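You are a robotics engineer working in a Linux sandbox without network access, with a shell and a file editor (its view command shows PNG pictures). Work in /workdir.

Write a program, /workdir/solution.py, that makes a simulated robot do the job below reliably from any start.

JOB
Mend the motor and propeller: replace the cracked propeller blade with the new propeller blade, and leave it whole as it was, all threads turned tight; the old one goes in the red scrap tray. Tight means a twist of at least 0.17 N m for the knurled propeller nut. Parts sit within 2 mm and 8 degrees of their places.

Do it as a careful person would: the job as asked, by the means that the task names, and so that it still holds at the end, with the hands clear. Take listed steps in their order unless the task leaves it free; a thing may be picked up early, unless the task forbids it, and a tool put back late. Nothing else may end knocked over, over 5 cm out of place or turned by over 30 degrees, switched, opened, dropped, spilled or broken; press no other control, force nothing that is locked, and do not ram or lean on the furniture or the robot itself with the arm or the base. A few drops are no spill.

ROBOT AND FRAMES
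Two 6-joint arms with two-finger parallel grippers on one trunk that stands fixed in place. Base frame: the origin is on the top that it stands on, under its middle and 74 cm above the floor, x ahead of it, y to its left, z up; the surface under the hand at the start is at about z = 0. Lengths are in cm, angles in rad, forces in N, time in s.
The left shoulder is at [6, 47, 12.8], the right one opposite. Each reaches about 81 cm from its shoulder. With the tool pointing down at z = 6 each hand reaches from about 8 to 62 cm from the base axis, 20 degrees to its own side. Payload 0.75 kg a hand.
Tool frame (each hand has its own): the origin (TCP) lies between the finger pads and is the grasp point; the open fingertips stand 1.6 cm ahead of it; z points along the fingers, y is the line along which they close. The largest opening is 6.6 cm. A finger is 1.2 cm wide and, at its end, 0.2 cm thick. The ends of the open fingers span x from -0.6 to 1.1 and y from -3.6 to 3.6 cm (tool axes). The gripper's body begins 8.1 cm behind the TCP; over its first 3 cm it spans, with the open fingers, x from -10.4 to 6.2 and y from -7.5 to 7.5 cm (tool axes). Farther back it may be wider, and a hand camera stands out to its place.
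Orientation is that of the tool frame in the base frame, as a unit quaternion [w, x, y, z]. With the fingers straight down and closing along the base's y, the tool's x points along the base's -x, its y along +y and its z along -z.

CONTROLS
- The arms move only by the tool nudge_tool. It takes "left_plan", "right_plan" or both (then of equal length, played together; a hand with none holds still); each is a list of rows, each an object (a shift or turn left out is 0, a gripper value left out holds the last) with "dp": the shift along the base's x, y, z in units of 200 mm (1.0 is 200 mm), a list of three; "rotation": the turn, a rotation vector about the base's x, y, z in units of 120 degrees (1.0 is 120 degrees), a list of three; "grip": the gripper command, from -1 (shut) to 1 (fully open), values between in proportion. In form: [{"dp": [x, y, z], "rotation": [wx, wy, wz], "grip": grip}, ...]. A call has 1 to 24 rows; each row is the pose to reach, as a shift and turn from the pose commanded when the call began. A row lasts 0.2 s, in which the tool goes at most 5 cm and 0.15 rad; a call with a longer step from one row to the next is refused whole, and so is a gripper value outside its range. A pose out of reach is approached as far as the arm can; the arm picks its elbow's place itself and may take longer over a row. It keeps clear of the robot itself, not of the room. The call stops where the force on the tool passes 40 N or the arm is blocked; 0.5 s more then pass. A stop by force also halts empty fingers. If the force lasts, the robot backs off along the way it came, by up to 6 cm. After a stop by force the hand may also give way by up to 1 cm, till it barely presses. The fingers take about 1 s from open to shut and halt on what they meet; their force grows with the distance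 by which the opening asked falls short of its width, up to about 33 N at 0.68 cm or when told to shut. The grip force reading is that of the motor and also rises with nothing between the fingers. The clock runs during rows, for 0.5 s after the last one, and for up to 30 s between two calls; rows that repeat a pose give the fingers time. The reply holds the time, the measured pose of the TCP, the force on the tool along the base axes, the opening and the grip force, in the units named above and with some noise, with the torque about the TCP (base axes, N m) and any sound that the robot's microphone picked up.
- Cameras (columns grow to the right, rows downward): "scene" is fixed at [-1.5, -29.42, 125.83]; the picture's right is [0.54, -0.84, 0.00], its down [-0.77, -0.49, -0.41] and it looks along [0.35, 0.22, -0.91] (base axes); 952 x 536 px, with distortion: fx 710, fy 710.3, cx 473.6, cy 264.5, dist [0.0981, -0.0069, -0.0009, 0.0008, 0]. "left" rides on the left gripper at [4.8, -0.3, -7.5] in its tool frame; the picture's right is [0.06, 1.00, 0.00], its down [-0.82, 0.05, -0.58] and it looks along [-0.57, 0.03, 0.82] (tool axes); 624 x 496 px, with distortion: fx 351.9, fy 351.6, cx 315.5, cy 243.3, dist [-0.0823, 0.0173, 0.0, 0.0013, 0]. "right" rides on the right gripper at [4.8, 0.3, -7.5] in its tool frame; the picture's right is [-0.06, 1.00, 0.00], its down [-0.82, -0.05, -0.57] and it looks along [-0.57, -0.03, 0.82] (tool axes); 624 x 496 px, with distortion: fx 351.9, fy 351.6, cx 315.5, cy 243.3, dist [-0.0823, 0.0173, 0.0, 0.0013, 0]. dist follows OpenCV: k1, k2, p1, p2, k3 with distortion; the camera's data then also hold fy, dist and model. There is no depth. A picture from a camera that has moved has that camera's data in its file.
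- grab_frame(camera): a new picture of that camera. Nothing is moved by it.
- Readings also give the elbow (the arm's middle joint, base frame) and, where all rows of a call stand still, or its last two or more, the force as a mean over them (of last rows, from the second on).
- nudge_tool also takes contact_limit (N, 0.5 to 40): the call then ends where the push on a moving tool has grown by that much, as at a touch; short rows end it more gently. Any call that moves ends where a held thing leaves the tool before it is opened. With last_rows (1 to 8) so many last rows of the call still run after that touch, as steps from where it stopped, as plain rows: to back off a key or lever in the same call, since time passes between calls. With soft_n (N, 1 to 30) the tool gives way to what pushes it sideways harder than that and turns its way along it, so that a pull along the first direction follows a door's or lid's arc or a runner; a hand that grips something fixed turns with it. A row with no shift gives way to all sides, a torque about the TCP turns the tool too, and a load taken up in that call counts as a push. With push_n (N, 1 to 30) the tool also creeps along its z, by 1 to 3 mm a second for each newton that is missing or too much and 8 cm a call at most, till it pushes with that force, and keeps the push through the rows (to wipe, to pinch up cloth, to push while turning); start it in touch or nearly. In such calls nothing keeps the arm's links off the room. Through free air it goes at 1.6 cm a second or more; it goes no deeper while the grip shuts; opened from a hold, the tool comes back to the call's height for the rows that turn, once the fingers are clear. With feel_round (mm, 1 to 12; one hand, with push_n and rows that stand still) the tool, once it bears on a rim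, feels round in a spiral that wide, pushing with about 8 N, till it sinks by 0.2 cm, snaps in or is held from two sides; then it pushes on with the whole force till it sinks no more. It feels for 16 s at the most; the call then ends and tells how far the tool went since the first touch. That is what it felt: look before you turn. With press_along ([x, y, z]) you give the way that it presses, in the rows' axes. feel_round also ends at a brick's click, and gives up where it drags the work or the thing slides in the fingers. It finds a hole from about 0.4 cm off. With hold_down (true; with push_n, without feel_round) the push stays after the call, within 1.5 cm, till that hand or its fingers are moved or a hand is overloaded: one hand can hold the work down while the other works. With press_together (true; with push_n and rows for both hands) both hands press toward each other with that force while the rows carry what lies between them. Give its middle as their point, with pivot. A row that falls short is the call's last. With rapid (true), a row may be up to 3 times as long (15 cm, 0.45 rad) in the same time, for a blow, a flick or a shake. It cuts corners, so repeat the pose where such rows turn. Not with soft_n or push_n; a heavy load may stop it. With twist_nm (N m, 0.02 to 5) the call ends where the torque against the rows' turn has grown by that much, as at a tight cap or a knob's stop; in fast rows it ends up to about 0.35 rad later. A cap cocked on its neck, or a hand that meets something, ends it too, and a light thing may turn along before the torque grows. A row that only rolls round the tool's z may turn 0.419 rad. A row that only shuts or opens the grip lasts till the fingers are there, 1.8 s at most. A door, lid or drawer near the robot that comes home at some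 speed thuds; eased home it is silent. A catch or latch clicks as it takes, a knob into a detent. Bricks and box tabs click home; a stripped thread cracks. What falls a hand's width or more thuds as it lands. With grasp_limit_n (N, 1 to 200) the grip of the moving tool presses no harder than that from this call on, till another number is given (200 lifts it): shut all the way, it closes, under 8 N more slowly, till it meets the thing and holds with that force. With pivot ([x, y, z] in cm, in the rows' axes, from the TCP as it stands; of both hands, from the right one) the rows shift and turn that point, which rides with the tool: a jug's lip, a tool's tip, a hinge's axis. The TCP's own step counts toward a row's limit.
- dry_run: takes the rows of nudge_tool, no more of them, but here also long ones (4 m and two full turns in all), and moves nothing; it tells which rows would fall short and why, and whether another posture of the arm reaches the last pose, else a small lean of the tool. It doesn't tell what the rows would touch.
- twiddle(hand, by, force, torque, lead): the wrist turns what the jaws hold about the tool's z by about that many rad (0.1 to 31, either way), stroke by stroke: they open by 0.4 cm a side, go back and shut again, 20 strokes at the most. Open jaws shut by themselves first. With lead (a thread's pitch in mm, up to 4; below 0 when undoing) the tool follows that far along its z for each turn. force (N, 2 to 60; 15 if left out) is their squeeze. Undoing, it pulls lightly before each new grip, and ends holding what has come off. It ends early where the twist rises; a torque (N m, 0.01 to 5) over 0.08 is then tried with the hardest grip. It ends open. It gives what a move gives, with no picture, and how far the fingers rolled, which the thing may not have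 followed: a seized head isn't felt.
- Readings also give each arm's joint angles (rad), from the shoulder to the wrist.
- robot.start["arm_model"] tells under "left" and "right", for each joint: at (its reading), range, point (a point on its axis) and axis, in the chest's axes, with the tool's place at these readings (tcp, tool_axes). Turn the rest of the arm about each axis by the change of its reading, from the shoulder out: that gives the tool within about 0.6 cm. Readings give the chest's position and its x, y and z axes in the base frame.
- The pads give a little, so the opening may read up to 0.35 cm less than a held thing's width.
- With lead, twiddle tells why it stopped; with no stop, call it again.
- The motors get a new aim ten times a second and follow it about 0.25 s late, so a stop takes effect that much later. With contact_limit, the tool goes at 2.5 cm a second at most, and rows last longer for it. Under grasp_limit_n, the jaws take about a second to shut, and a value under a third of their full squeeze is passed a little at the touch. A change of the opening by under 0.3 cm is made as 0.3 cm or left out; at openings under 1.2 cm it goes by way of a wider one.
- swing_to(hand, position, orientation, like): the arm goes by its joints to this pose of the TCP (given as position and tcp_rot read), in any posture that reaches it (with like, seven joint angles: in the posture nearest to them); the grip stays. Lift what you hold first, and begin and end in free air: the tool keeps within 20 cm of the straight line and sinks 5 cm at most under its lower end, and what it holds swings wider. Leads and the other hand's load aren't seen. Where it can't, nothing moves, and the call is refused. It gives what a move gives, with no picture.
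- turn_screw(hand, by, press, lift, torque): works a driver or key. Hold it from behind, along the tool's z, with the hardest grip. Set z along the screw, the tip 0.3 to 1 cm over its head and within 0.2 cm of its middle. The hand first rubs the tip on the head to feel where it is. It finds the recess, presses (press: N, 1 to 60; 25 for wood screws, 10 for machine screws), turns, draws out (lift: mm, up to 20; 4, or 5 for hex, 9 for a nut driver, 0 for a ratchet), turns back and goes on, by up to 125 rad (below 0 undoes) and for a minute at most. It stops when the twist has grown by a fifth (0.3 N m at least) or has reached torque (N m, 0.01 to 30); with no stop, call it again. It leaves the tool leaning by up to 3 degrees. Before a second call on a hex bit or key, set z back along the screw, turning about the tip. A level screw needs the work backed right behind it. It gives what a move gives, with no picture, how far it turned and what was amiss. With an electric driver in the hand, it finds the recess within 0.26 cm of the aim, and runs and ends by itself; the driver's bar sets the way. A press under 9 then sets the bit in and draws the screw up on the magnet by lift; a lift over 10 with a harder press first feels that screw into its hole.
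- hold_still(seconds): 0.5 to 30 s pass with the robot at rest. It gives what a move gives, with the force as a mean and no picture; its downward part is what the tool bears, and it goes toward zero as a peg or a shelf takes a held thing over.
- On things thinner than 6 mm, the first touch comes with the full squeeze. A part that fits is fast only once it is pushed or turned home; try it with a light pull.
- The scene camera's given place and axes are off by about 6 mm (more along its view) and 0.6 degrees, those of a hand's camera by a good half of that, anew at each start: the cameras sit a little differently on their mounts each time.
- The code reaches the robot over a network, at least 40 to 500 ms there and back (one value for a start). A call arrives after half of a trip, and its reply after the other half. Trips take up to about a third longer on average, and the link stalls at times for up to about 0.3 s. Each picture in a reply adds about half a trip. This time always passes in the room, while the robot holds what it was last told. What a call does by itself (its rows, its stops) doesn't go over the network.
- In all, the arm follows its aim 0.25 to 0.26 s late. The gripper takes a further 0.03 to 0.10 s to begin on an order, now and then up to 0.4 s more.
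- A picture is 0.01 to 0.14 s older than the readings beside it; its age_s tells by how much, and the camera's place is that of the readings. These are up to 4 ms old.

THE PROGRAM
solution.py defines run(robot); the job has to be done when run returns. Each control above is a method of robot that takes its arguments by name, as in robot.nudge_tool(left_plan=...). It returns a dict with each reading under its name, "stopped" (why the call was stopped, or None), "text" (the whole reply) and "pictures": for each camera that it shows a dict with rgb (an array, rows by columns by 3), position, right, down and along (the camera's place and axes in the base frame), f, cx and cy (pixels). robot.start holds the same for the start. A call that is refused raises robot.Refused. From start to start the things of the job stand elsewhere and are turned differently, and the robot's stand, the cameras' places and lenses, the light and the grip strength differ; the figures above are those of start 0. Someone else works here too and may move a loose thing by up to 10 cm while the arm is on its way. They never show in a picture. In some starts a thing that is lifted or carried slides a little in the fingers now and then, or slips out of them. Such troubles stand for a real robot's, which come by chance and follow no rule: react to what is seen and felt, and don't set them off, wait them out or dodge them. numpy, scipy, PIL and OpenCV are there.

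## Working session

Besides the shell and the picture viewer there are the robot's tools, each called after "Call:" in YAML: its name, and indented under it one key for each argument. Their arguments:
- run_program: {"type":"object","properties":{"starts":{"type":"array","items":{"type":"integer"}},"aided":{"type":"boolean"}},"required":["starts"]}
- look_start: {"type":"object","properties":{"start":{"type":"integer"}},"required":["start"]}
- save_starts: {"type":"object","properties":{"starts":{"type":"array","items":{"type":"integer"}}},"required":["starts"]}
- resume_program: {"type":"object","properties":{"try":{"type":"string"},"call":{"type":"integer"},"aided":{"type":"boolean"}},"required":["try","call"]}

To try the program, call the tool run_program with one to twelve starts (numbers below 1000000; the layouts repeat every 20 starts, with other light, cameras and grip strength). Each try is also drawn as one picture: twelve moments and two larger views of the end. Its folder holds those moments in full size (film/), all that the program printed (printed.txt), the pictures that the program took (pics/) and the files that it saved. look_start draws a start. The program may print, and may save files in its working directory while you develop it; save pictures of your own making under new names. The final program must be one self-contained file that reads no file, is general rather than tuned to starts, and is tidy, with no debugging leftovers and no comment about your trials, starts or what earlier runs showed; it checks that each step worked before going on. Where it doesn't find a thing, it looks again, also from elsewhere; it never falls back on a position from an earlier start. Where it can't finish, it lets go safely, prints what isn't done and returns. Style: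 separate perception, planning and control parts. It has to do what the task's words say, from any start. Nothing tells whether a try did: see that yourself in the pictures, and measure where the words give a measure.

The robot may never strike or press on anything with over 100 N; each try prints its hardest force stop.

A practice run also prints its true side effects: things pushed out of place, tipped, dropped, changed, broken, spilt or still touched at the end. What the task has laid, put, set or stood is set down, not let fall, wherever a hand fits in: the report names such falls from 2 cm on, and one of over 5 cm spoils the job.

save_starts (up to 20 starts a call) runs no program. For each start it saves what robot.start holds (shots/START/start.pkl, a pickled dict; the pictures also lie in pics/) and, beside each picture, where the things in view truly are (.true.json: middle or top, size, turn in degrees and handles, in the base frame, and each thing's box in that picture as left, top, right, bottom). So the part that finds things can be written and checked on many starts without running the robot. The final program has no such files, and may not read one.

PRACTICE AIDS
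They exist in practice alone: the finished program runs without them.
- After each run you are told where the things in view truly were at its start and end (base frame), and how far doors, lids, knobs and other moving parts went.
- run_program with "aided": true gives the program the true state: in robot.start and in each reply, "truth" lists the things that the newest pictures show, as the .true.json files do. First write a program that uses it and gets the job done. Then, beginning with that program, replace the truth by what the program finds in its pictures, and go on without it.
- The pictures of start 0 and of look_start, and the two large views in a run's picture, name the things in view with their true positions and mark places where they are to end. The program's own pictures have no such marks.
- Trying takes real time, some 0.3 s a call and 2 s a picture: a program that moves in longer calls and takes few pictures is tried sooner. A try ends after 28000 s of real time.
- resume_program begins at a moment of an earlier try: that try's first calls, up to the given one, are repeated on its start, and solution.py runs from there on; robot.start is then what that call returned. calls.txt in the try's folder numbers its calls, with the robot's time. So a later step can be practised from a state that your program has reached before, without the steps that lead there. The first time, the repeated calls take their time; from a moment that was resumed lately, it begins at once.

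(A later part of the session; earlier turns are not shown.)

```bash
cd /workdir && wc src/*.py && cat src/e_job.py
```

```text
  108   378  2930 src/a_base.py
   26   226  1514 src/a_dims.py
  253  1451 11649 src/b1_pic.py
  101   690  5475 src/b2_rig.py
  255  1717 13098 src/b3_things.py
  165  1229 10083 src/b4_plan.py
  328  1860 16180 src/c_arm.py
  148   765  7267 src/d_bench.py
  636  2906 29592 src/e_job.py
   11    39   390 src/f_run.py
 2031 11261 98178 total
# ---------------------------------------------------------------------------
# The job
# ---------------------------------------------------------------------------
class Job(Bench):
    """The steps of the repair; each can be begun again after a mishap."""
    WORK_YAW = 60 * DEG                 # the right hand's yaw at the middle of its wrist's range
    ROOT_GRASPS = [(out, 0.52, dip * DEG, turned) for turned in (0, np.pi) for out in (0.33, 0.75)
                   for dip in (92, 84, 100, 76, 108, 68, 116, 60, 124)]
    FITTING_GRASP = (0.6, 0.42, 103 * DEG)

    def __init__(self, robot):
        super().__init__(robot)
        self.shaft = SHAFT_TOP * UP     # the middle of the shaft's end
        self.hub = None                 # the hub's pose, once it lies bare
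        self.first_slot = None          # the cracked blade's bearing at the beginning
        self.nut_turn = THREAD_TURN     # how far the nut is screwed on
        self.nut_higher = 0.0           # how much higher it was last seen than that makes it
        self.pressing = None            # the force with which the left hand bears down, while it is at the motor

    def steps(self):
        return [('find the motor', self.get_bearings),
                ('find the scrap tray', self.find_tray),
                ('bring the new blade within reach of the right hand', self.bring_blade),
                ('turn the cracked blade away from the left hand', self.present_blade),
                ('hold the bell', self.hold_bell),
                ('take off the spinner', lambda: self.take_off(SPINNER)),
                ('take off the nut', self.unscrew),
                ('take off the washer', lambda: self.take_off(WASHER)),
                ('take off the back plate', lambda: self.take_off(BACK_PLATE)),
                ('take off the hub plate', lambda: self.take_off(HUB_PLATE)),
                ('hold the hub down', self.hold_hub),
                ('scrap the cracked blade', self.scrap_blade),
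                ('fit the new blade', self.fit_blade),
                ('let go of the hub', self.let_go),
                ('put on the hub plate', lambda: self.put_on(HUB_PLATE)),
                ('put on the back plate', lambda: self.put_on(BACK_PLATE)),
                ('put on the washer', lambda: self.put_on(WASHER)),
                ('hold the bell again', self.hold_bell),
                ('screw the nut tight', self.screw_on),
                ('let go of the bell', self.let_go),
                ('turn the propeller back', self.turn_back),
                ('put on the spinner', self.press_spinner),
                ('straighten the blades', self.straighten_blades),
                ('take the left hand away', lambda: self.withdraw(self.left)),
                ('take the right hand away', lambda: self.withdraw(self.right))]

    def attempt(self, step, tries=4):
        for _ in range(tries):
            try:
                return step()
            except Mishap as mishap:
                print(f'Trying again: {mishap}.')
                self.attempt(self.recover, tries - 1)
        raise Unfinished('it keeps going wrong')

    def recover(self):
        """Frees the hands after a mishap, and looks for what one of them has lost."""
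        if self.pressing is not None:
            self.press(self.pressing)
        for hand in (self.left, self.right):
            if hand.carries:
                self.put_aside(hand)
            elif hand.thing:
                thing, place = hand.thing, hand.carried.carry([hand.thing.middle, 0, 0])
                hand.grip(thing.opening)
                hand.rise(4, width=OPEN)
                if not self.fell_into_place(hand, thing, place):
                    self.retrieve(hand, thing, place)

    def fell_into_place(self, hand, thing, place):
        """Whether a part that was lost over the motor has come to rest on its pin or on the shaft."""
        if isinstance(thing, Blade):
            return self.layout.gap and thing.is_at(hand.look(), self.on_pin(0))
        if np.linalg.norm(place[:2]) > 3 or self.find_on_motor(thing, self.nut_foot if thing is NUT else thing.seat) is None:
            return False
        self.layout.motor_top = max(self.layout.motor_top, thing.seat + thing.height)
        return True

    def retrieve(self, hand, thing, place):
        """Looks for a lost thing; a blade whose root cannot be got at is drawn out into the open."""
        for _ in range(2):
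            self.search(hand, thing, place)
            if not isinstance(thing, Blade) or self.layout.lies_free(hand, thing):
                return
            self.layout.places.pop(thing, None)
            if not self.search(hand, BLADE_END, place, views=6):
                break
            with suppress(NoRoom):
                self.drag_free(hand)
            place = self.layout.places.pop(BLADE_END).p
        self.search(hand, thing, place)

    def put_aside(self, hand):
        if hand.thing is OLD_BLADE:
            return self.lay_in_tray()
        if hand is self.right and hand.thing is NEW_BLADE:
            return self.set_down(hand, self.layout.store(hand, self.FITTING_GRASP))
        turned = self.facing(hand.thing)[0] - bearing(-hand.pose.R[:, 0]) if isinstance(hand.thing, Disc) else 0
        return self.set_down(hand, self.layout.parking(hand, hand.carried.yaw + turned))

    def give_up(self):
        """Sets down what the hands hold and takes them away."""
        for hand in (self.right, self.left):
            try:
                if hand is self.left and self.pressing is not None:
                    self.let_go()
                elif hand.thing:
                    self.put_aside(hand)
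                else:
                    hand.grip(min(hand.width + 1.5, OPEN))
                self.withdraw(hand)
            except (Unfinished, Mishap, hand.robot.Refused) as trouble:
                print(f'The {hand.side} hand stays where it is: {trouble}.')

    # -- getting ready --------------------------------------------------------
    def find_tray(self):
        if self.see(self.right, TRAY, level([5, -10, 0]), 22) is None:
            self.withdraw(self.left)
            self.find(self.right, TRAY, np.array([8.0, -12, 0]))

    def bring_blade(self):
        """The new blade goes from the left hand to the right one, which lays it ready on its own side."""
        if NEW_BLADE not in self.layout.places:
            self.withdraw(self.right)
            self.find(self.left, NEW_BLADE, np.array([4.0, 18, 0]))
        for _ in range(3):
            if self.lift_blade() is self.right:
                return self.put_aside(self.right)
            self.set_down(self.left, self.layout.hand_over(self.left, self.ROOT_GRASPS[0]))
        raise Unfinished('the right hand cannot get to the new blade')

    def lift_blade(self):
        """Lifts the new blade, with the right hand if that hardly has to lean for it; returns the hand that has it."""
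        for hand, grasps in ((self.right, self.ROOT_GRASPS[:3]), (self.left, self.ROOT_GRASPS), (self.right, self.ROOT_GRASPS)):
            self.withdraw(hand.other)
            with suppress(NoRoom):
                self.pick(hand, NEW_BLADE, grasps)
                return hand
        raise Unfinished('neither hand can get to the new blade')

    def look_down(self, find, outline):
        """What `find` makes of the whole propeller from above."""
        for yaw in self.WORK_YAW + np.array([0, -15, 15, -120]) * DEG:
            self.travel(self.right, pinching(20.5 * UP - 3 * heading(yaw), tool_facing(yaw)), width=OPEN)
            found = find(self.right.look(outline, (25, 12, 6, 3, 3)))
            if found is not None:
                return found
        raise Unfinished('the blades cannot be made out')

    def present_blade(self):
        wanted = bearing(-self.left.shoulder)
        self.first_slot = self.layout.slot = self.look_down(find_cracked, fresh_rig_outline)
        self.turn_rotor(wanted, 10 * DEG, fresh_rig_outline)

    def turn_back(self):
        self.turn_rotor(self.first_slot, 5 * DEG, rig_outline)

    def turn_rotor(self, slot, tolerance, outline):
        """Turns the propeller till the blade in question has this bearing."""
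        for allowed in (1, 1, 2, 3, 3):
            blades = self.look_down(find_blades, outline)
            self.layout.slot = wrapped(min(blades, key=lambda blade: abs(wrapped(blade - self.layout.slot))))
            angle = wrapped(slot - self.layout.slot)
            if abs(angle) < allowed * tolerance:
                return
            self.lead_round(angle)
        raise Unfinished('the propeller does not turn')

    def lead_round(self, angle):
        """Leads the propeller round with one blade loosely between the fingers."""
        hand = self.right
        first = min(self.layout.blades, key=lambda blade: abs(wrapped(blade + angle / 2 - bearing(hand.shoulder))))
        self.travel(hand, astride(first, 5.8, 2.5), width=FORK)
        hand.look()
        if self.straddle(hand, astride(first, 5.8, -1.3)):
            hand.grip(3.0)
            slack = np.sign(angle) * 10 * DEG   # of the blade between the fingers and in its slot
            turns = np.linspace(0, angle + slack, int(abs(angle) / 0.05) + 4)
            hand.trace([astride(first + turned, 5.8, -1.5) for turned in turns])
            hand.grip(FORK)
            self.layout.slot += angle
        hand.rise(4)

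    @staticmethod
    def straddle(hand, tool):
        """Lowers the open fingers on both sides of a blade to this pose; returns False if they meet it on their way."""
        hand.settle(tool.shifted(1.9 * UP), across=0.15, upright=0.3)
        hand.ease(tool.p, 0.3, 4.5)
        return hand.pose.p[2] < tool.p[2] + 0.2

    # -- the left hand's holds ------------------------------------------------
    def by_bell(self, out, z, dip):
        """A pose of the left hand that points at the motor through the nearest gap between the blades."""
        straight = bearing(self.left.shoulder)
        gaps = wrapped(self.layout.slot + np.array([60, 180, 300]) * DEG - straight)
        side = straight + np.clip(min(gaps, key=abs), -12 * DEG, 12 * DEG)
        return Pose(out * heading(side) + z * UP, tool_facing(side - np.pi, dip * DEG))

    def by_shaft(self, out, z):
        """A pose of the left hand, nearly level, with the lower corners of its fingertips at this place."""
        place, R = self.by_bell(out, z, 15)
        return Pose(place - R @ CORNER, R)

    def press(self, force):
        self.pressing = force
        self.left.bear_down(force)

    def hold_bell(self):
        hand = self.left
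        self.let_go()
        self.withdraw(self.right)
        hand.swing(self.by_bell(10, 20, 80))
        hand.look(reaches=(25, 12, 6, 3, 3))
        hand.swing(self.by_bell(8, 16, 55), width=5.8)
        hand.look(bell_outline, (20, 12, 6, 3, 3))
        hand.swing(self.by_bell(7.5, 8.3, 14))
        self.pressing = 0
        for _ in range(3):
            hand.look(bell_outline)
            hand.settle(self.by_bell(4.2, 6.35, 12), across=0.2, upright=0.2)
            hand.look(bell_outline)
            hand.settle(self.by_bell(1.15, 6.3, 12), across=0.1, upright=0.15)
            hand.grip(0)
            if abs(hand.width - BELL_WIDTH) < 0.25:
                return self.press(17)
            hand.grip(5.8)
            hand.move(self.by_bell(5.8, 6.55, 12), step=1.5)
        raise Unfinished('the left hand gets no hold on the bell')

    def hold_hub(self):
        """The left hand goes from the bell to the shaft, and grips it right above the hub and the sound blades' roots."""
        hand = self.left
        hand.bear_down(0)
        hand.grip(5.8)
        hand.move(self.by_bell(5.8, 6.35, 12), step=1.5)
        hand.grip(2.0)
        hand.settle(self.by_shaft(4.2, 10.9), across=0.3, upright=0.3)
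        hand.look(bell_outline)
        hand.settle(self.by_shaft(1.5, 10.9), across=0.2, upright=0.2)
        hand.look(bell_outline)
        hand.settle(self.by_shaft(-0.08, 10.8), across=0.12, upright=0.2)
        hand.grip(1.3)
        hand.settle(self.by_shaft(-0.08, 10.15), across=0.15, upright=0.15, step=0.3, tries=3)
        hand.bear_down(8)
        hand.grip(0)
        if abs(hand.width - SHAFT_WIDTH) > 0.25:
            raise Unfinished('the left hand gets no hold on the shaft')
        self.press(12)

    def let_go(self):
        """The left hand, if it is at the motor, leaves it the way it came."""
        hand = self.left
        if self.pressing is None:
            return
        self.withdraw(self.right)
        hand.bear_down(0)
        hand.grip(min(hand.width + 1.5, OPEN))
        self.pressing = None
        if hand.pose.p[2] > HUB_TOP:
            hand.rise(0.8, step=0.3)
        z = hand.pose.p[2]
        for out in (4, 8, 12):
            hand.move(self.by_bell(out, z + 0.1 * out, 14), step=1.5, learn=False)
        hand.swing(self.by_bell(12, 17, 55))
        hand.swing(self.by_bell(14, 20, 80))
        self.withdraw(hand)

    # -- taking apart ---------------------------------------------------------
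    def facing(self, part):
        """The hand's yaw and dip for a part: upright for those that are turned or pressed."""
        return (self.WORK_YAW, 90 * DEG) if isinstance(part, Knob) else (self.layout.slot, 100 * DEG)

    def find_on_motor(self, part, foot, turned=0.0):
        """Looks from above for a part on the shaft, with its foot at about this height; returns its pose or None."""
        hand, (yaw, dip) = self.right, self.facing(part)
        expected = level(at_height(self.shaft, foot))
        for further in (0, 25 * DEG):
            above = level(at_height(self.shaft, self.layout.motor_top + 1.2))
            self.travel(hand, part.grasp(above, yaw + turned + further, dip), width=part.opening)
            picture = hand.look()
            pose = locate(picture, part.outline, expected, 0.4)
            if part.is_at(picture, pose):
                return level(fit_pose(picture, part.outline, pose, (0.15, 0.15, 0.1, 0.5, 0.5, 0.01))[0].p)
        return None

    def expect_on_motor(self, part, foot):
        pose = self.find_on_motor(part, foot)
        if pose is None:
            raise Unfinished(f'the {part.name} is not to be seen on the motor')
        return pose

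    def take_off(self, part):
        if part in self.layout.places:
            return
        hand, pose = self.right, self.expect_on_motor(part, part.seat)
        hand.settle(part.grasp(pose, *self.facing(part)))
        self.clasp(part)
        self.park(part, hand.pose.inverse() @ pose)

    def clasp(self, part):
        """Shuts the right hand on a part on the shaft."""
        hand = self.right
        hand.grip(0)
        if not holds(hand, part):
            hand.grip(part.opening)
            hand.rise(part.height + 2.0)
            raise Mishap(f'the fingers have missed the {part.name}')

    def park(self, part, held):
        """Draws a clasped part off the shaft and sets it on the board."""
        hand = self.right
        hand.thing, hand.held = part, held
        hand.move(hand.pose.shifted((SHAFT_TOP + 1.5 - hand.carried.p[2]) * UP), step=0.6)
        self.layout.motor_top = SHAFT_TOP + 0.1
        self.put_aside(hand)

    @property
    def nut_foot(self):
        return NUT.seat + THREAD_LEAD * np.clip(THREAD_TURN - self.nut_turn, 0, THREAD_TURN)

    def find_nut(self, yaw):
        """Finds the nut on the shaft and turns the open hand over it to this yaw."""
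        hand, nut = self.right, self.expect_on_motor(NUT, self.nut_foot)
        self.shaft, self.nut_higher = at_height(nut.p, SHAFT_TOP), nut.p[2] - self.nut_foot
        hand.settle(NUT.grasp(level(at_height(self.shaft, 14.2)), self.WORK_YAW), across=0.2, upright=0.3)
        hand.roll(self.WORK_YAW - yaw)

    def clasp_nut(self, yaw, **options):
        nut = level(at_height(self.shaft, self.nut_foot + self.nut_higher))
        self.right.settle(NUT.grasp(nut, yaw, **options), across=0.12, upright=0.18)
        self.clasp(NUT)

    def park_nut(self):
        self.park(NUT, NUT.grasp(level(np.zeros(3)), 0).inverse())

    def unscrew(self):
        if NUT in self.layout.places:
            return
        hand, start = self.right, self.WORK_YAW - STROKE / 2
        self.find_nut(start)
        for _ in range(14):
            self.clasp_nut(start)
            hand.roll(-STROKE)
            self.nut_turn -= STROKE
            if self.nut_turn < 3 and self.comes_away(hand):
                return self.park_nut()
            hand.grip(3.8)
            hand.roll(STROKE)
        raise Unfinished('the nut does not come off')

    @staticmethod
    def comes_away(hand):
        """Pulls lightly at what the hand holds; gives way again if that is fast."""
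        aim, height = hand.aim, hand.pose.p[2]
        for pull in (0.9, 1.3, 1.7, 2.1):
            hand.play([aim.shifted(pull * UP)] * 2)
            if hand.force[2] < -11:
                break
            if hand.pose.p[2] - height > 0.9:
                return True
        hand.play([aim])
        return False

    # -- changing the blade ---------------------------------------------------
    def find_hub(self, picture):
        guess = self.hub or level(at_height(self.shaft, HUB_TOP), self.layout.slot)
        hub = fit_pose(picture, hub_outline, locate(picture, hub_outline, guess, 0.3, 10 * DEG), (0.2, 0.2, 0.03, 0.1, 0.1, 5))[0]
        self.hub, self.layout.slot = level(at_height(hub.p, HUB_TOP), hub.yaw), hub.yaw

    def on_pin(self, up, out=0.0):
        """The pose of a blade over the pin of the slot."""
        return self.hub @ level([PIN + out, 0, up])

    def scrap_blade(self):
        hand, places = self.right, self.layout.places
        scrapped = lambda: self.layout.in_tray(places[OLD_BLADE].carry(OLD_BLADE.body))
        if OLD_BLADE not in places:
            self.draw_blade()
        elif not scrapped():
            self.pick(hand, OLD_BLADE, self.ROOT_GRASPS)
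        if hand.thing:
            self.lay_in_tray()
        if self.see(hand, OLD_BLADE, places[OLD_BLADE], 3) is None:
            self.retrieve(hand, OLD_BLADE, places[OLD_BLADE].p)
        if OLD_BLADE in places and not scrapped():
            raise Mishap('the cracked blade does not lie in the tray')

    def lay_in_tray(self):
        hand = self.right
        for _ in range(4):
            tool = self.layout.scrapping(hand)
            self.travel(hand, tool.shifted(7 * UP))
            if TRAY.is_at(self.look_past(hand), self.layout.places[TRAY]):
                return self.set_down(hand, tool)
            self.find(hand, TRAY, self.layout.places[TRAY].p)
        raise Unfinished('the scrap tray is not where it seemed to be')

    def draw_blade(self):
        """Lifts the cracked blade off its pin by its neck; the hand leans with the twist, or the foil would roll over."""
        hand = self.right

        def at_neck(back):
            R = tool_facing(0, 100 * DEG)
            return self.hub @ Pose(np.array([2.25, 0, -0.36]), Blade.TWIST) @ Pose((back - 0.85) * UP - R @ CORNER, R)
        self.hub = level(at_height(self.shaft, HUB_TOP), self.layout.slot)
        self.travel(hand, at_neck(5.3), width=2.6)
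        self.find_hub(hand.look())
        hand.settle(at_neck(2.4), across=0.2, upright=0.3)
        self.find_hub(hand.look())
        hand.settle(at_neck(0), across=0.09, upright=0.15)
        hand.grip(0)
        if not 0.9 < hand.width < 1.7:
            hand.grip(2.6)
            hand.move(at_neck(3))
            raise Mishap('the fingers have missed the cracked blade')
        drooping = self.on_pin(0.05) @ Pose(np.zeros(3), turn([0, 4 * DEG, 0]))
        hand.thing, hand.held, self.layout.gap = OLD_BLADE, hand.pose.inverse() @ drooping, True
        for up in (0.05, 0.5, 1.2):
            hand.settle(self.on_pin(up) @ hand.held.inverse(), step=0.3, tries=3)
            hand.look()
        hand.move(hand.pose.shifted(4.5 * UP))
        hand.held = hand.held @ Pose(np.zeros(3), Blade.TWIST)

    def fetch_blade(self):
        """The right hand lifts the new blade, which is laid ready again if it has been moved to an awkward place."""
        try:
            self.pick(self.right, NEW_BLADE, [self.FITTING_GRASP])
        except NoRoom:
            self.let_go()
            self.bring_blade()
            self.pick(self.right, NEW_BLADE, [self.FITTING_GRASP])

    def fit_blade(self):
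        hand = self.right
        if NEW_BLADE in self.layout.places:
            self.fetch_blade()
            self.lay_on_pin()
        self.layout.gap = False
        over_pin = lambda up: pinching(self.on_pin(up).p, tool_facing(self.hub.yaw, 102 * DEG))
        self.travel(hand, over_pin(2.5))
        hand.grip(0)
        hand.settle(over_pin(1.1), across=0.12, upright=0.2)
        hand.ease(over_pin(-0.05).p, 0.12, 5)
        seated = hand.pinch[2] < HUB_TOP + 0.45
        hand.rise(4)
        hand.grip(NEW_BLADE.opening)
        if not NEW_BLADE.is_at(hand.look(), self.on_pin(0)):
            self.layout.gap = True
            self.retrieve(hand, NEW_BLADE, self.on_pin(0, 5).p)
            if NEW_BLADE not in self.layout.places:
                raise Unfinished('the new blade has come off its pin and is nowhere to be seen')
            raise Mishap('the new blade has come off its pin')
        if not seated:
            raise Mishap('the new blade is not down in its slot')

    def lay_on_pin(self):
        hand = self.right
        aim = lambda *place: self.on_pin(*place) @ hand.held.inverse()
        self.travel(hand, aim(4.5, 2.5))
        self.find_hub(hand.look())
        for out in PROBES:
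            hand.settle(aim(1.6, 1.3), across=0.2, upright=0.3)
            picture = hand.look()
            self.find_hub(picture)
            blade = find_held_blade(picture, hand.carried)
            if blade is None:
                raise Mishap('the new blade sits askew in the fingers')
            hand.held = hand.pose.inverse() @ blade
            hand.settle(aim(1.4, out), across=0.12, upright=0.2)
            if hand.ease(aim(0.52, out).p, 0.08) or hand.carried.p[2] < HUB_TOP + 0.62:
                hand.grip(1.6)
                return hand.rise(1.5)
            hand.move(aim(1.6, out), step=0.4, learn=False)
        raise Mishap('the new blade does not go onto its pin')

    # -- building up ----------------------------------------------------------
    def fetch(self, part):
        yaw, dip = self.facing(part)
        self.pick(self.right, part, [(yaw + turned, dip) for turned in sorted(np.arange(-180, 180, 15) * DEG, key=abs)])

    def upright(self, foot, yaw, ahead=0.0):
        """The right hand's pose, facing this way, that holds its part upright over the shaft with its foot at this height."""
        tool = self.right.held.inverse()
        return level(at_height(self.shaft + ahead * heading(yaw), foot), yaw - bearing(-tool.R[:, 0])) @ tool

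    def check_held(self, picture):
        """Corrects the pose of the part in the right hand from a picture."""
        hand, outline = self.right, self.right.thing.outline
        pose = fit_pose(picture, outline, locate(picture, outline, hand.carried, 0.3), (0.2, 0.2, 0.05, 1, 1, 0.01))[0]
        hand.held = hand.pose.inverse() @ pose

    def find_shaft(self, picture):
        shaft = locate(picture, shaft_outline, level(self.shaft), 0.35)
        shaft, agreeing = fit_pose(picture, shaft_outline, shaft, (0.2, 0.2, 0.01, 0.1, 0.1, 0.01))
        if agreeing[0] > 0.5:
            self.shaft = at_height(shaft.p, SHAFT_TOP)

    def thread(self, part, yaw):
        """Fetches a part and brings its bore onto the shaft's end."""
        hand, aside = self.right, part.radius + 0.7
        self.fetch(part)
        self.travel(hand, self.upright(SHAFT_TOP + 1.7, yaw, aside))
        for ahead in PROBES:
            hand.settle(self.upright(SHAFT_TOP + 0.8, yaw, aside), across=0.25, upright=0.3)
            picture = hand.look()
            self.find_shaft(picture)
            self.check_held(picture)
            hand.settle(self.upright(SHAFT_TOP + 0.7, yaw, ahead), across=0.12, upright=0.2)
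            hand.ease(self.upright(SHAFT_TOP - 0.5, yaw, ahead).p, 0.08)
            if hand.carried.p[2] < SHAFT_TOP - (0.1 if part is NUT else 0.3):
                return
            hand.move(self.upright(SHAFT_TOP + 0.9, yaw, ahead), step=0.4, learn=False)
        raise Mishap(f'the {part.name} does not go onto the shaft')

    def put_on(self, part):
        hand = self.right
        if part in self.layout.places:
            self.thread(part, self.layout.slot)
            for _ in range(3):
                hand.ease(hand.pose.p + (part.seat - 0.4 - hand.carried.p[2]) * UP, 0.2)
                if hand.carried.p[2] < part.seat + 0.7:
                    break
            hand.grip(part.opening)
            hand.rise(SHAFT_TOP + 1.5 - hand.pinch[2])
        if self.expect_on_motor(part, part.seat).p[2] > part.seat + 0.3:
            raise Unfinished(f'the {part.name} does not go down onto its seat')

    def screw_on(self):
        hand, start = self.right, self.WORK_YAW + STROKE / 2
        if NUT in self.layout.places:
            self.thread(NUT, start)
            self.nut_turn = 0.0
            self.run_on()
        self.find_nut(start)
        for _ in range(14):
            self.clasp_nut(start)
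            if not self.run_on():
                break
            hand.roll(-STROKE)
        self.tighten()
        if self.nut_turn < THREAD_TURN - 8:
            self.unscrew()
            raise Mishap('the nut has bound short of its seat')

    def run_on(self):
        """Turns the held nut on by a stroke and lets go of it; returns False if it has begun to bind."""
        hand, first = self.right, self.right.q[5]
        free = hand.roll(STROKE, twist_nm=0.1)
        if free and self.nut_turn < 3 and self.comes_away(hand):
            self.park_nut()
            raise Mishap('the nut has not caught the thread')
        self.nut_turn += hand.q[5] - first
        hand.grip(3.8)
        if not free:
            self.press(self.pressing)
        return free

    def tighten(self):
        """Gives the nut its last turn in small steps, with the middle of the pads on it."""
        hand = self.right
        self.find_nut(self.WORK_YAW)
        self.clasp_nut(self.WORK_YAW, inset=PINCH[0])
        for _ in range(12):
            hand.roll(0.1)
            self.nut_turn += 0.1
            tight = hand.moment[2] > TIGHT
            if tight or hand.width < NUT.width - 0.12:
                break
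        hand.grip(3.8)
        hand.rise(3)
        if not tight:
            raise Mishap('the nut is not tight yet')

    def press_spinner(self):
        hand, turned = self.right, wrapped(self.layout.slot - self.hub.yaw)
        if SPINNER in self.layout.places:
            nut = self.find_on_motor(NUT, NUT.seat, turned)
            if nut is not None:
                self.shaft = at_height(nut.p, SHAFT_TOP)
            self.fetch(SPINNER)
        else:
            pose = self.expect_on_motor(SPINNER, SPINNER.seat)
            hand.settle(SPINNER.grasp(pose, self.WORK_YAW))
            self.clasp(SPINNER)
            hand.thing, hand.held = SPINNER, hand.pose.inverse() @ pose
        aim = lambda foot, ahead=0.0: self.upright(foot, self.WORK_YAW + turned, ahead)
        for ahead in PROBES:
            self.travel(hand, aim(SHAFT_TOP + 2))
            self.check_held(hand.look())
            hand.settle(aim(SPINNER.seat + 1.3, ahead), across=0.12, upright=0.2)
            hand.ease(aim(SPINNER.seat - 0.5, ahead).p, 0.1)
            if hand.carried.p[2] < SPINNER.seat + 0.45:
                if not hand.heard:
                    hand.ease(aim(SPINNER.seat - 0.5, ahead).p, 0.4, 32)
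                if hand.heard:
                    break
            hand.bear_down(0)
        else:
            raise Mishap('the spinner does not snap on')
        self.layout.motor_top = SPINNER.seat + SPINNER.height
        hand.bear_down(0)
        hand.grip(OPEN)
        hand.rise(6.5)
        self.expect_on_motor(SPINNER, SPINNER.seat)

    def straighten_blades(self):
        """The blades have play in their slots; each is brought back into line by the hand that is nearer to it."""
        blades = self.first_slot + np.array([0, 120, 240]) * DEG
        for hand in (self.right, self.left):
            for blade in blades:
                if (hand.shoulder - hand.other.shoulder) @ heading(blade) > 0:
                    self.withdraw(hand.other)
                    self.straighten(hand, blade)

    def straighten(self, hand, blade):
        """Closes the fingers loosely on a blade, with their middle at this bearing, till it is seen to point that way."""
        lead = 0.0
        for attempt in range(3):
            self.travel(hand, astride(blade, 9.2, 2.5), width=FORK)
            seen = find_blade_line(hand.look(), blade)
            if seen is None:
                self.withdraw(self.left)
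                self.turn_back()
                raise Mishap('a blade is not where it was at first')
            axis, aside = seen
            if abs(aside) < 0.08:
                return
            lead -= np.clip(aside, -0.15, 0.15) * (attempt > 0)
            beside = lambda shift: astride(blade, 9.2, -1.3).shifted(axis + shift * heading(blade + np.pi / 2))
            if self.straddle(hand, beside(aside)):
                hand.settle(beside(lead), across=0.08, upright=0.3)
                hand.grip(2.1)
                hand.grip(FORK)
            hand.rise(4)
```

```bash
cd /workdir && cat x1.py && cat fin.sh raw.sh mk.sh ed.py
```

```text
np.set_printoptions(suppress=True,precision=2)
def setup(robot):
    robot.start.update(MODEL)
    h,l=Arm(robot,'right'),Arm(robot,'left'); h.other,l.other=l,h
    h.aim=h.chain.pose(h.q+h.sag(h.q)+[0,0.012,0,0,0,0])
    def show(tag):
        g=robot.grab_frame(camera='right'); o=''
        for t in g.get('truth') or []:
            if t['name'] in ('propeller blade','grey propeller hub') and 'centre' in t and t['centre'][0]>32 and t['centre'][1]<2: o+=f" | {t['centre']} y{t.get('yaw')} t{t.get('tilt')}"
        print(tag,o)
    return h,show
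def run(robot):
    h,show=setup(robot); yaw=-52*DEG
    pin=h.pinch-0.55*heading(yaw)-0.08*UP; R=h.pose.R
    h.grip(1.6); h.rise(1.5); show('released')
    for out,side in ((0,0),(0,0.3),(0,-0.3),(0.35,0),(-0.25,0),(0,0.5),(0,-0.5),(0.6,0)):
        over=lambda up: pinching(pin+out*heading(yaw)+side*heading(yaw+np.pi/2)+up*UP,R)
        h.move(over(2.5)); h.grip(0); h.settle(over(1.1),across=0.12,upright=0.2)
        h.ease(over(-0.25).p,0.12,5); z=h.pinch[2]-pin[2]; p=h.push
        h.rise(4); h.grip(2.8); show(f'{out} {side} z{z:.2f} p{p:.1f}')
#!/bin/bash
cat src/[a-z]*.py > solution.py && python3 -c "import solution" && wc solution.py
#!/bin/bash
( cat src/[a-z]*.py; python3 - <<'P'
import pickle,numpy as np
s=pickle.load(open('shots/204/start.pkl','rb'))
def c(o): return {k:c(v) for k,v in o.items()} if isinstance(o,dict) else np.array(o).tolist()
print('MODEL=',c({k:s[k] for k in('arm_model','chest position')}))
P
cat $1 ) > solution.py; python3 -c "import solution"
#!/bin/bash
# mk.sh [run_dir checkpoint]
( cat src/[a-z]*.py dev/harness.py; if [ -n "$1" ]; then echo "STATE='$(base64 -w0 runs/$1*/cp_$2.pkl)'"; fi; cat body.py ) > solution.py && python3 -c "import solution"
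def sub(f,a,b,n=1):
    f='src/'+f+'.py'; s=open(f).read(); assert s.count(a)>=1,(f,a); open(f,'w').write(s.replace(a,b) if n==0 else s.replace(a,b,n))
def rep(f,a,b,new):
    f='src/'+f+'.py'; s=open(f).read(); i=s.index(a); j=s.index(b,i+1) if b else len(s); open(f,'w').write(s[:i]+new+s[j:])
```

```bash
cd /workdir && cat src/a_dims.py src/b4_plan.py src/d_bench.py
```

```text
# ---------------------------------------------------------------------------
# Dimensions
# ---------------------------------------------------------------------------
FINGER = np.array([[-1.574, 0.403, -2.5], [-0.101, -0.017, 1.472], [0.875, 0.032, 1.602], [1.551, 1.775, -2.0]])
PINCH = np.array([0.33, 0.0, 1.55])     # the middle between the fingertips, in the tool frame
CORNER = FINGER[2] * [1, 0, 1]          # the same for their corners on the camera's side
EMPTY, OPEN = 0.07, 6.6                 # the fingers' openings with nothing between them
FORK = 4.4                              # the opening with which they go down on both sides of a blade
BOARD = (-13.0, 21.0, 28.0)             # near edge, far edge, half width
BOARD_TOP = 1.2
BELL_WIDTH, SHAFT_WIDTH = 4.1, 0.7      # as the fingers read them
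HUB_TOP = 9.8
SHAFT_TOP = 13.0
PIN = 1.36                              # a blade pin's distance from the axis
THREAD_LEAD = 0.15 / (2 * np.pi)        # cm a radian
THREAD_TURN = 38.0                      # how far the nut turns from the shaft's end to its seat
STROKE = 5.2                            # how far the wrist turns the nut at a time
TIGHT = 0.31                            # N m at the wrist: the nut's 0.17 with room for friction and noise
PROBES = (0, 0, 0.08, -0.08, 0.16, -0.16)   # shifts along the line of sight at which a fit is tried


def pinching(point, R):
    """The tool's pose with the middle between the fingertips at `point`."""
    return Pose(point - R @ PINCH, R)


# ---------------------------------------------------------------------------
# Planning
# ---------------------------------------------------------------------------
def hand_body(width):
    """Points, in the tool frame, on the outside of a hand with this opening."""
    fingers = [[x, side * (width / 2 + out), z] for side in (1, -1)
               for z, thickness, ends in ((1.6, 0.3, (-0.2, 0.9)), (0.0, 0.9, (-0.7, 1.2)), (-2.5, 2.0, (-1.6, 1.6)),
                                          (-6.0, 4.2, (-2.0, 2.0)))
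               for x in ends for out in (0, thickness)]
    palm = [[x, y, -8.1] for x in np.linspace(-11, 6.2, 8) for y in np.linspace(-7.5, 7.5, 7) if abs(y) < 4 or abs(x) < 4.5]
    camera = [[x, y, -6.3] for x in (3.0, 5.0, 7.0) for y in (-2.2, 0, 2.2)]
    return np.array(fingers + palm + camera)


def astride(blade, out, up):
    """The tool's pose, facing the motor, with the fingertips this far out and this high over the blade of this bearing."""
    return pinching(out * heading(blade) + (HUB_TOP + up) * UP, tool_facing(blade + np.pi))


def best_of(options, merit, fit):
    """The option of the highest merit among those that are fit."""
    for option in sorted(options, key=merit, reverse=True):
        if fit(option):
            return option
    raise NoRoom('there is no room for the hand')


class Layout:
    """What stands where, and the places and ways that follow from it."""

    def __init__(self):
        self.slot = np.pi           # bearing of the blade that is to be replaced
        self.gap = False            # whether its slot is empty
        self.motor_top = SPINNER.seat + SPINNER.height
        self.places = {}            # poses of the things that lie on the board

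    @property
    def blades(self):
        """The bearings of the blades on the hub."""
        return self.slot + np.array([120, 240] if self.gap else [0, 120, 240]) * DEG

    def note(self, thing, pose):
        self.places[thing] = level(pose.p, pose.yaw if len(thing.yaws) > 1 else 0.0)

    def in_tray(self, points):
        return TRAY in self.places and np.all(
            np.abs(self.places[TRAY].inverse().carry(points)[..., :2]) < [TRAY.LENGTH / 2, TRAY.WIDTH / 2])

    def floor_under(self, thing, pose):
        """The height of what the thing lies on: tray, board or table."""
        place = pose.carry([thing.middle, 0, 0])
        if thing is not TRAY and self.in_tray(place):
            return BOARD_TOP + TRAY.FLOOR
        return BOARD_TOP * float(BOARD[0] < place[0] < BOARD[1] and abs(place[1]) < BOARD[2])

    def obstacles(self, hand, ignore=None):
        """Points on the upper outlines of all that may be in this hand's way."""
        blades = [level(PIN * heading(angle) + 9.9 * UP, angle).carry(NEW_BLADE.body) for angle in self.blades]
        rig = [along(oblong(10, 12, 3.2), 1.0)[0], circle(2.5, self.motor_top - 1.5, 12), [self.motor_top * UP]]
        robot = [hand.rig.inverse().carry(circle(5, 9, 16)), hand.other.pose.carry(hand_body(hand.other.width))]
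        things = [pose.carry(thing.body) for thing, pose in self.places.items() if thing is not ignore]
        return np.vstack(rig + blades + robot + things)

    def room(self, points, obstacles, above=0.8):
        """The least level distance from the points to an obstacle that they do not clear by `above`."""
        gaps = np.linalg.norm(points[:, None, :2] - obstacles[:, :2], axis=2)
        return np.where(points[:, None, 2] < obstacles[:, 2] + above, gaps, 99).min()

    def route(self, hand, goal):
        """The lowest pair of poses, over the hand and over the goal, between which the hand can swing."""
        obstacles, body = self.obstacles(hand), np.vstack([hand_body(hand.width), hand.load])
        for height in np.arange(5, self.motor_top + 5):
            ends = [hand.within_reach(pose.shifted(max(height - pose.carry(PINCH)[2], 0) * UP)) for pose in (hand.pose, goal)]
            first, last = map(hand.posture_for, ends)
            way = (hand.pose_at(first + share * (last - first)) for share in np.linspace(0.05, 0.95, 19))
            if all(self.room(pose.carry(body), obstacles, 1.3) > 2.5 for pose in way):
                break
        return ends

    def lies_free(self, hand, blade):
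        """Whether a blade is known to lie in the tray, or with its root clear of all that it could be leaning on."""
        if blade not in self.places:
            return False
        body = self.places[blade].carry(blade.body)
        return self.in_tray(body) or self.room(body[blade.body[:, 0] < 2.5] - 2 * UP, self.obstacles(hand, blade)) > 1.5

    def way_out(self, hand, tool):
        """The shift of a blade, with the fingers at its outer half, that gives it the most room."""
        obstacles, end = self.obstacles(hand, BLADE_END), self.places[BLADE_END]
        fingers, body = tool.carry(hand_body(BLADE_END.width)), end.carry(BLADE_END.body) - 2 * UP
        shifts = [far * heading(end.yaw + turned * DEG) for far in (2, 3, 4, 5, 6) for turned in range(-90, 91, 15)]
        return best_of(shifts, lambda shift: min(self.room(body + shift, obstacles), 2.2) - 0.05 * np.linalg.norm(shift),
                       lambda shift: hand.reaches(tool.shifted(shift)) and all(
                           self.room(fingers + share * shift, obstacles) > 0.7 for share in np.linspace(0.2, 1, 5)))

    def grasp_for(self, hand, thing, options):
        """The first of these sets of arguments for thing.grasp that leaves the hand room."""
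        obstacles, body, pose = self.obstacles(hand, thing), hand_body(thing.opening), self.places[thing]
        room = lambda option: self.room(thing.grasp(pose, *option).carry(body), obstacles)
        return best_of(options, lambda option: min(room(option), 1.2) - 0.02 * options.index(option),
                       lambda option: room(option) > 0.4 and hand.reaches(thing.grasp(pose, *option)))

    def parking(self, hand, yaw):
        """The tool's pose that sets the carried thing on a free spot on the hand's side of the motor, far ones first."""
        obstacles, body, side = self.obstacles(hand), hand_body(hand.thing.opening), np.sign(hand.shoulder[1])
        edge = hand.thing.width / 2 + 1.5
        tools = [level([x, side * y, BOARD_TOP + hand.thing.origin], yaw) @ hand.held.inverse()
                 for x in np.arange(BOARD[0] + edge, 10) for y in np.arange(BOARD[2] - edge, 9, -1)]

        def merit(tool):
            fingers = self.room(tool.carry(body), obstacles)
            beside = self.room(tool.carry(hand.load) - 3 * UP, obstacles)
            return min(fingers, beside - 0.5, 2.0) - 0.01 * np.linalg.norm(tool.p[:2] - [BOARD[0], side * BOARD[2]])
        on_board = lambda x, y, _: BOARD[0] + 1.2 < x and abs(y) < BOARD[2] - 1.2
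        return best_of(tools, merit, lambda tool: all(on_board(*point) for point in tool.carry(hand.load)) and hand.reaches(tool))

    def scrapping(self, hand):
        """The tool's pose at which the carried blade lies in the tray."""
        obstacles, body = self.obstacles(hand), np.vstack([hand_body(OLD_BLADE.opening), hand.load])
        tools = [self.places[TRAY] @ level(np.zeros(3), end)
                 @ level([shift - 4.8, side, TRAY.FLOOR + OLD_BLADE.origin], slant) @ hand.held.inverse()
                 for end in (0, np.pi) for shift in (-0.6, 0, 0.6) for side in (-1, 0, 1) for slant in (-0.1, 0, 0.1)]

        def merit(tool):
            leaning = hand.within_reach(tool)
            lean = np.linalg.norm(turn_of(leaning.R @ tool.R.T))
            return min(self.room(leaning.carry(body), obstacles), 1.3) - 3 * lean - 0.01 * np.linalg.norm(tool.p - hand.shoulder)
        return hand.within_reach(best_of(tools, merit, lambda tool: hand.reaches(hand.within_reach(tool))))

    def laying(self, hand, poses, taker, grasp):
        """The tool's pose that lays the carried blade at one of these poses, from where `taker` can lift it by this grasp."""
        obstacles, body = self.obstacles(hand), hand_body(NEW_BLADE.opening)
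        tools = lambda pose: (pose @ hand.held.inverse(), NEW_BLADE.grasp(pose, *grasp))

        def merit(index):
            points = np.vstack([tool.carry(body) for tool in tools(poses[index])] + [poses[index].carry(NEW_BLADE.body)])
            return min(self.room(points, obstacles), 2.2) - 0.001 * index
        best = best_of(range(len(poses)), merit,
                       lambda index: all(arm.reaches(tool, 0.07) for arm, tool in zip((hand, taker), tools(poses[index]))))
        return tools(poses[best])[0]

    def hand_over(self, hand, grasp):
        """Lays the blade on the board's near left, where both hands reach it."""
        poses = [level([BOARD[0] + x, y, BOARD_TOP + NEW_BLADE.origin], yaw * DEG)
                 for y in np.arange(7, 15) for x in np.arange(2.5, 7) for yaw in (45, 60)]
        return self.laying(hand, poses, hand.other, grasp)

    def store(self, hand, grasp):
        """Lays the blade on the table before the board's right half, well away from the propeller."""
        poses = [level([BOARD[0] - x, -y, NEW_BLADE.origin], -90 * DEG) for x in (4, 5) for y in np.arange(13, 26)]
        return self.laying(hand, poses, hand, grasp)

    def stations(self, hand, guess):
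        """Poses from which the hand's camera sees the board and the table by it, those that show `guess` first."""
        views = [(np.array([x, y, 0]), yaw) for yaw in (0, np.pi / 2, -np.pi / 2, np.pi)
                 for x in np.arange(-22, 21, 6) for y in np.arange(-30, 31, 7.5)]
        obstacles, body, used = self.obstacles(hand), np.vstack([hand_body(hand.width), hand.load]), []
        for place, yaw in sorted(views, key=lambda view: np.linalg.norm(view[0][:2] - guess[:2])):
            pose = pinching(place - 4 * heading(yaw) + (self.motor_top + 3) * UP, tool_facing(yaw))
            if (all(np.linalg.norm(place - other) > 8 for other in used) and hand.reaches(pose)
                    and self.room(pose.carry(body), obstacles, 1.5) > 3):
                used.append(place)
                yield place, pose


# ---------------------------------------------------------------------------
# Control: finding, fetching and setting down things
# ---------------------------------------------------------------------------
def holds(hand, thing):
    """Whether the shut fingers have this thing between them."""
    return thing.narrowest < hand.width < thing.width + 0.18


class Bench:
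    """Both hands at the board."""

    def __init__(self, robot):
        self.left, self.right = Hand(robot, 'left'), Hand(robot, 'right')
        self.left.other, self.right.other = self.right, self.left
        self.layout = Layout()

    def get_bearings(self):
        """Each hand finds its camera's seat and the motor, from where it stands or from round about."""
        for hand in (self.left, self.right):
            hand.anchor()
            start = hand.pose
            for shift in ([0, 0, 0], [-6, 0, 4], [0, np.sign(start.p[1]) * 8, 4], [6, 0, 4], [-12, 0, 8]):
                if any(shift):
                    hand.move(start.shifted(shift))
                if hand.find_bearings():
                    break
            else:
                raise Unfinished('the motor is nowhere to be seen')

    def travel(self, hand, goal, width=None):
        """Takes the hand to a pose, over all that stands in the way."""
        goal = hand.within_reach(goal)
        if np.linalg.norm((goal.p - hand.pose.p)[:2]) > 1.5 or np.linalg.norm(turn_of(goal.R @ hand.pose.R.T)) > 15 * DEG:
            start, end = self.layout.route(hand, goal)
            if start.p[2] > hand.pose.p[2] + 0.3:
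                hand.move(start)
            hand.swing(end, width=width)
            if end.p[2] < goal.p[2] + 0.3:
                return
        hand.move(goal, width=width)

    def withdraw(self, hand):
        """Takes a hand out of the other one's way."""
        rest = ([4.0, 33, 21], -90 * DEG) if hand is self.left else ([-8.0, -22, 21], 30 * DEG)
        if np.linalg.norm(hand.pose.p - rest[0]) > 3:
            self.travel(hand, Pose(np.array(rest[0]), tool_facing(rest[1])), width=OPEN)

    def look_past(self, hand):
        """A picture in which the motor and what the hand carries are hidden."""
        picture = hand.look()
        for corners in rig_bodies(self.layout.blades, self.layout.motor_top):
            picture.hide(corners)
        if hand.thing:
            picture.hide(hand.pose.carry(hand.load))
        return picture

    def see(self, hand, thing, guess, half):
        """A lying thing's pose within ±half of `guess` from where the hand is, or None."""
        picture = self.look_past(hand)
        if isinstance(thing, Blade):    # the other blade, or a row of small parts, would pass for it
            for other in self.layout.places.keys() - {thing, TRAY}:
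                picture.hide(self.layout.places[other].carry(other.body * [1.1, 1.3, 1]))
        pose = find_lying(picture, thing, guess, half, self.layout.floor_under)
        if pose is not None:
            self.layout.note(thing, pose)
        return pose

    def search(self, hand, thing, guess, views=14):
        """Looks over the board for a thing, first round the point `guess`; returns whether it was found."""
        self.layout.places.pop(thing, None)
        for place, station in islice(self.layout.stations(hand, guess), views):
            self.travel(hand, station, width=None if hand.thing else OPEN)
            if self.see(hand, thing, level(place), 20) is not None:
                return True
        return False

    def find(self, hand, thing, guess):
        if not self.search(hand, thing, guess):
            raise Unfinished(f'the {thing.name} is nowhere to be seen')

    def close_in(self, hand, thing, grasps):
        """Brings the open fingers right over a lying thing; returns its pose and the tool's pose for it.

        grasps lists sets of arguments for thing.grasp, the best first.
        """
        for _ in range(7):
            known, choice = self.layout.places[thing], self.layout.grasp_for(hand, thing, grasps)
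            self.travel(hand, thing.grasp(known, *choice).shifted((thing.height + 2.0) * UP), width=thing.opening)
            pose = self.see(hand, thing, known, 3)
            if pose is None:
                self.find(hand, thing, known.carry([thing.middle, 0, 0]))
            elif np.linalg.norm(pose.p - known.p) < 0.8 and abs(wrapped(pose.yaw - known.yaw)) < 8 * DEG:
                hand.settle(thing.grasp(pose, *choice).shifted((thing.height + 0.3) * UP), across=0.2, upright=0.4)
                pose = self.see(hand, thing, pose, 1)
                if pose is not None:
                    return pose, thing.grasp(pose, *choice)
        raise Unfinished(f'the {thing.name} is not where it seemed to be')

    def pick(self, hand, thing, grasps):
        """Lifts a lying thing."""
        for _ in range(4):
            pose, tool = self.close_in(hand, thing, grasps)
            error = self.feel_floor(hand, thing, pose, tool)
            hand.settle(tool.shifted(error), across=0.12, upright=0.1)
            held = hand.pose.inverse() @ pose.shifted(error)
            hand.grip(0)
            if holds(hand, thing):
                del self.layout.places[thing]
                hand.thing, hand.held = thing, Pose(held.p * [1, 0, 1], held.R)
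                hand.move(hand.pose.shifted(2.5 * UP), step=1.5)
                return
            hand.grip(thing.opening)
            hand.rise(thing.height + 2.0)
        raise Unfinished(f'the fingers cannot get hold of the {thing.name}')

    def drag_free(self, hand):
        """Pinches a blade's foil lightly, with the fingertips on the floor, and slides it out into the open."""
        grasps = [(0, 0.8, dip * DEG, turned) for turned in (0, np.pi) for dip in (96, 106, 86, 116)]
        pose, tool = self.close_in(hand, BLADE_END, grasps)
        shift = hand.rig.R @ self.layout.way_out(hand, tool)
        self.feel_floor(hand, BLADE_END, pose, tool)
        hand.grip(BLADE_END.width)
        hand.play(between(hand.aim, hand.aim.shifted(shift + 0.3 * UP), 0.4, 0.1))
        hand.grip(BLADE_END.opening)
        hand.rise(5)

    @staticmethod
    def feel_floor(hand, thing, pose, tool):
        """Lowers the open fingers on both sides of a thing just seen till they touch; returns how far off it was seen."""
        floor, sight = pose.p[2] - thing.origin, pose.p - (hand.pose @ hand.mount).p
        clearance = lambda tool: tool.carry(FINGER[1:3])[:, 2].min() - floor
        hand.settle(tool.shifted((0.55 - clearance(tool)) * UP), across=0.2, upright=0.3)
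        hand.ease(tool.p - 1.2 * UP, 0.3)
        return sight / sight[2] * np.clip(clearance(hand.pose), -0.6, 0.6)

    def set_down(self, hand, tool):
        """Carries a thing to where the tool has this pose, lowers it till it rests and lets go."""
        thing = hand.thing
        self.travel(hand, tool.shifted(2.5 * UP))
        hand.look()
        hand.settle(tool.shifted(0.8 * UP), across=0.3, upright=0.3)
        if hand.ease(tool.p - 1.5 * UP, 0.6) or hand.pose.p[2] > tool.p[2] + 1.2:
            raise Mishap(f'the {thing.name} finds no footing')
        self.layout.note(thing, hand.carried)
        hand.grip(thing.opening)
        hand.rise(thing.height + 2.0)
```

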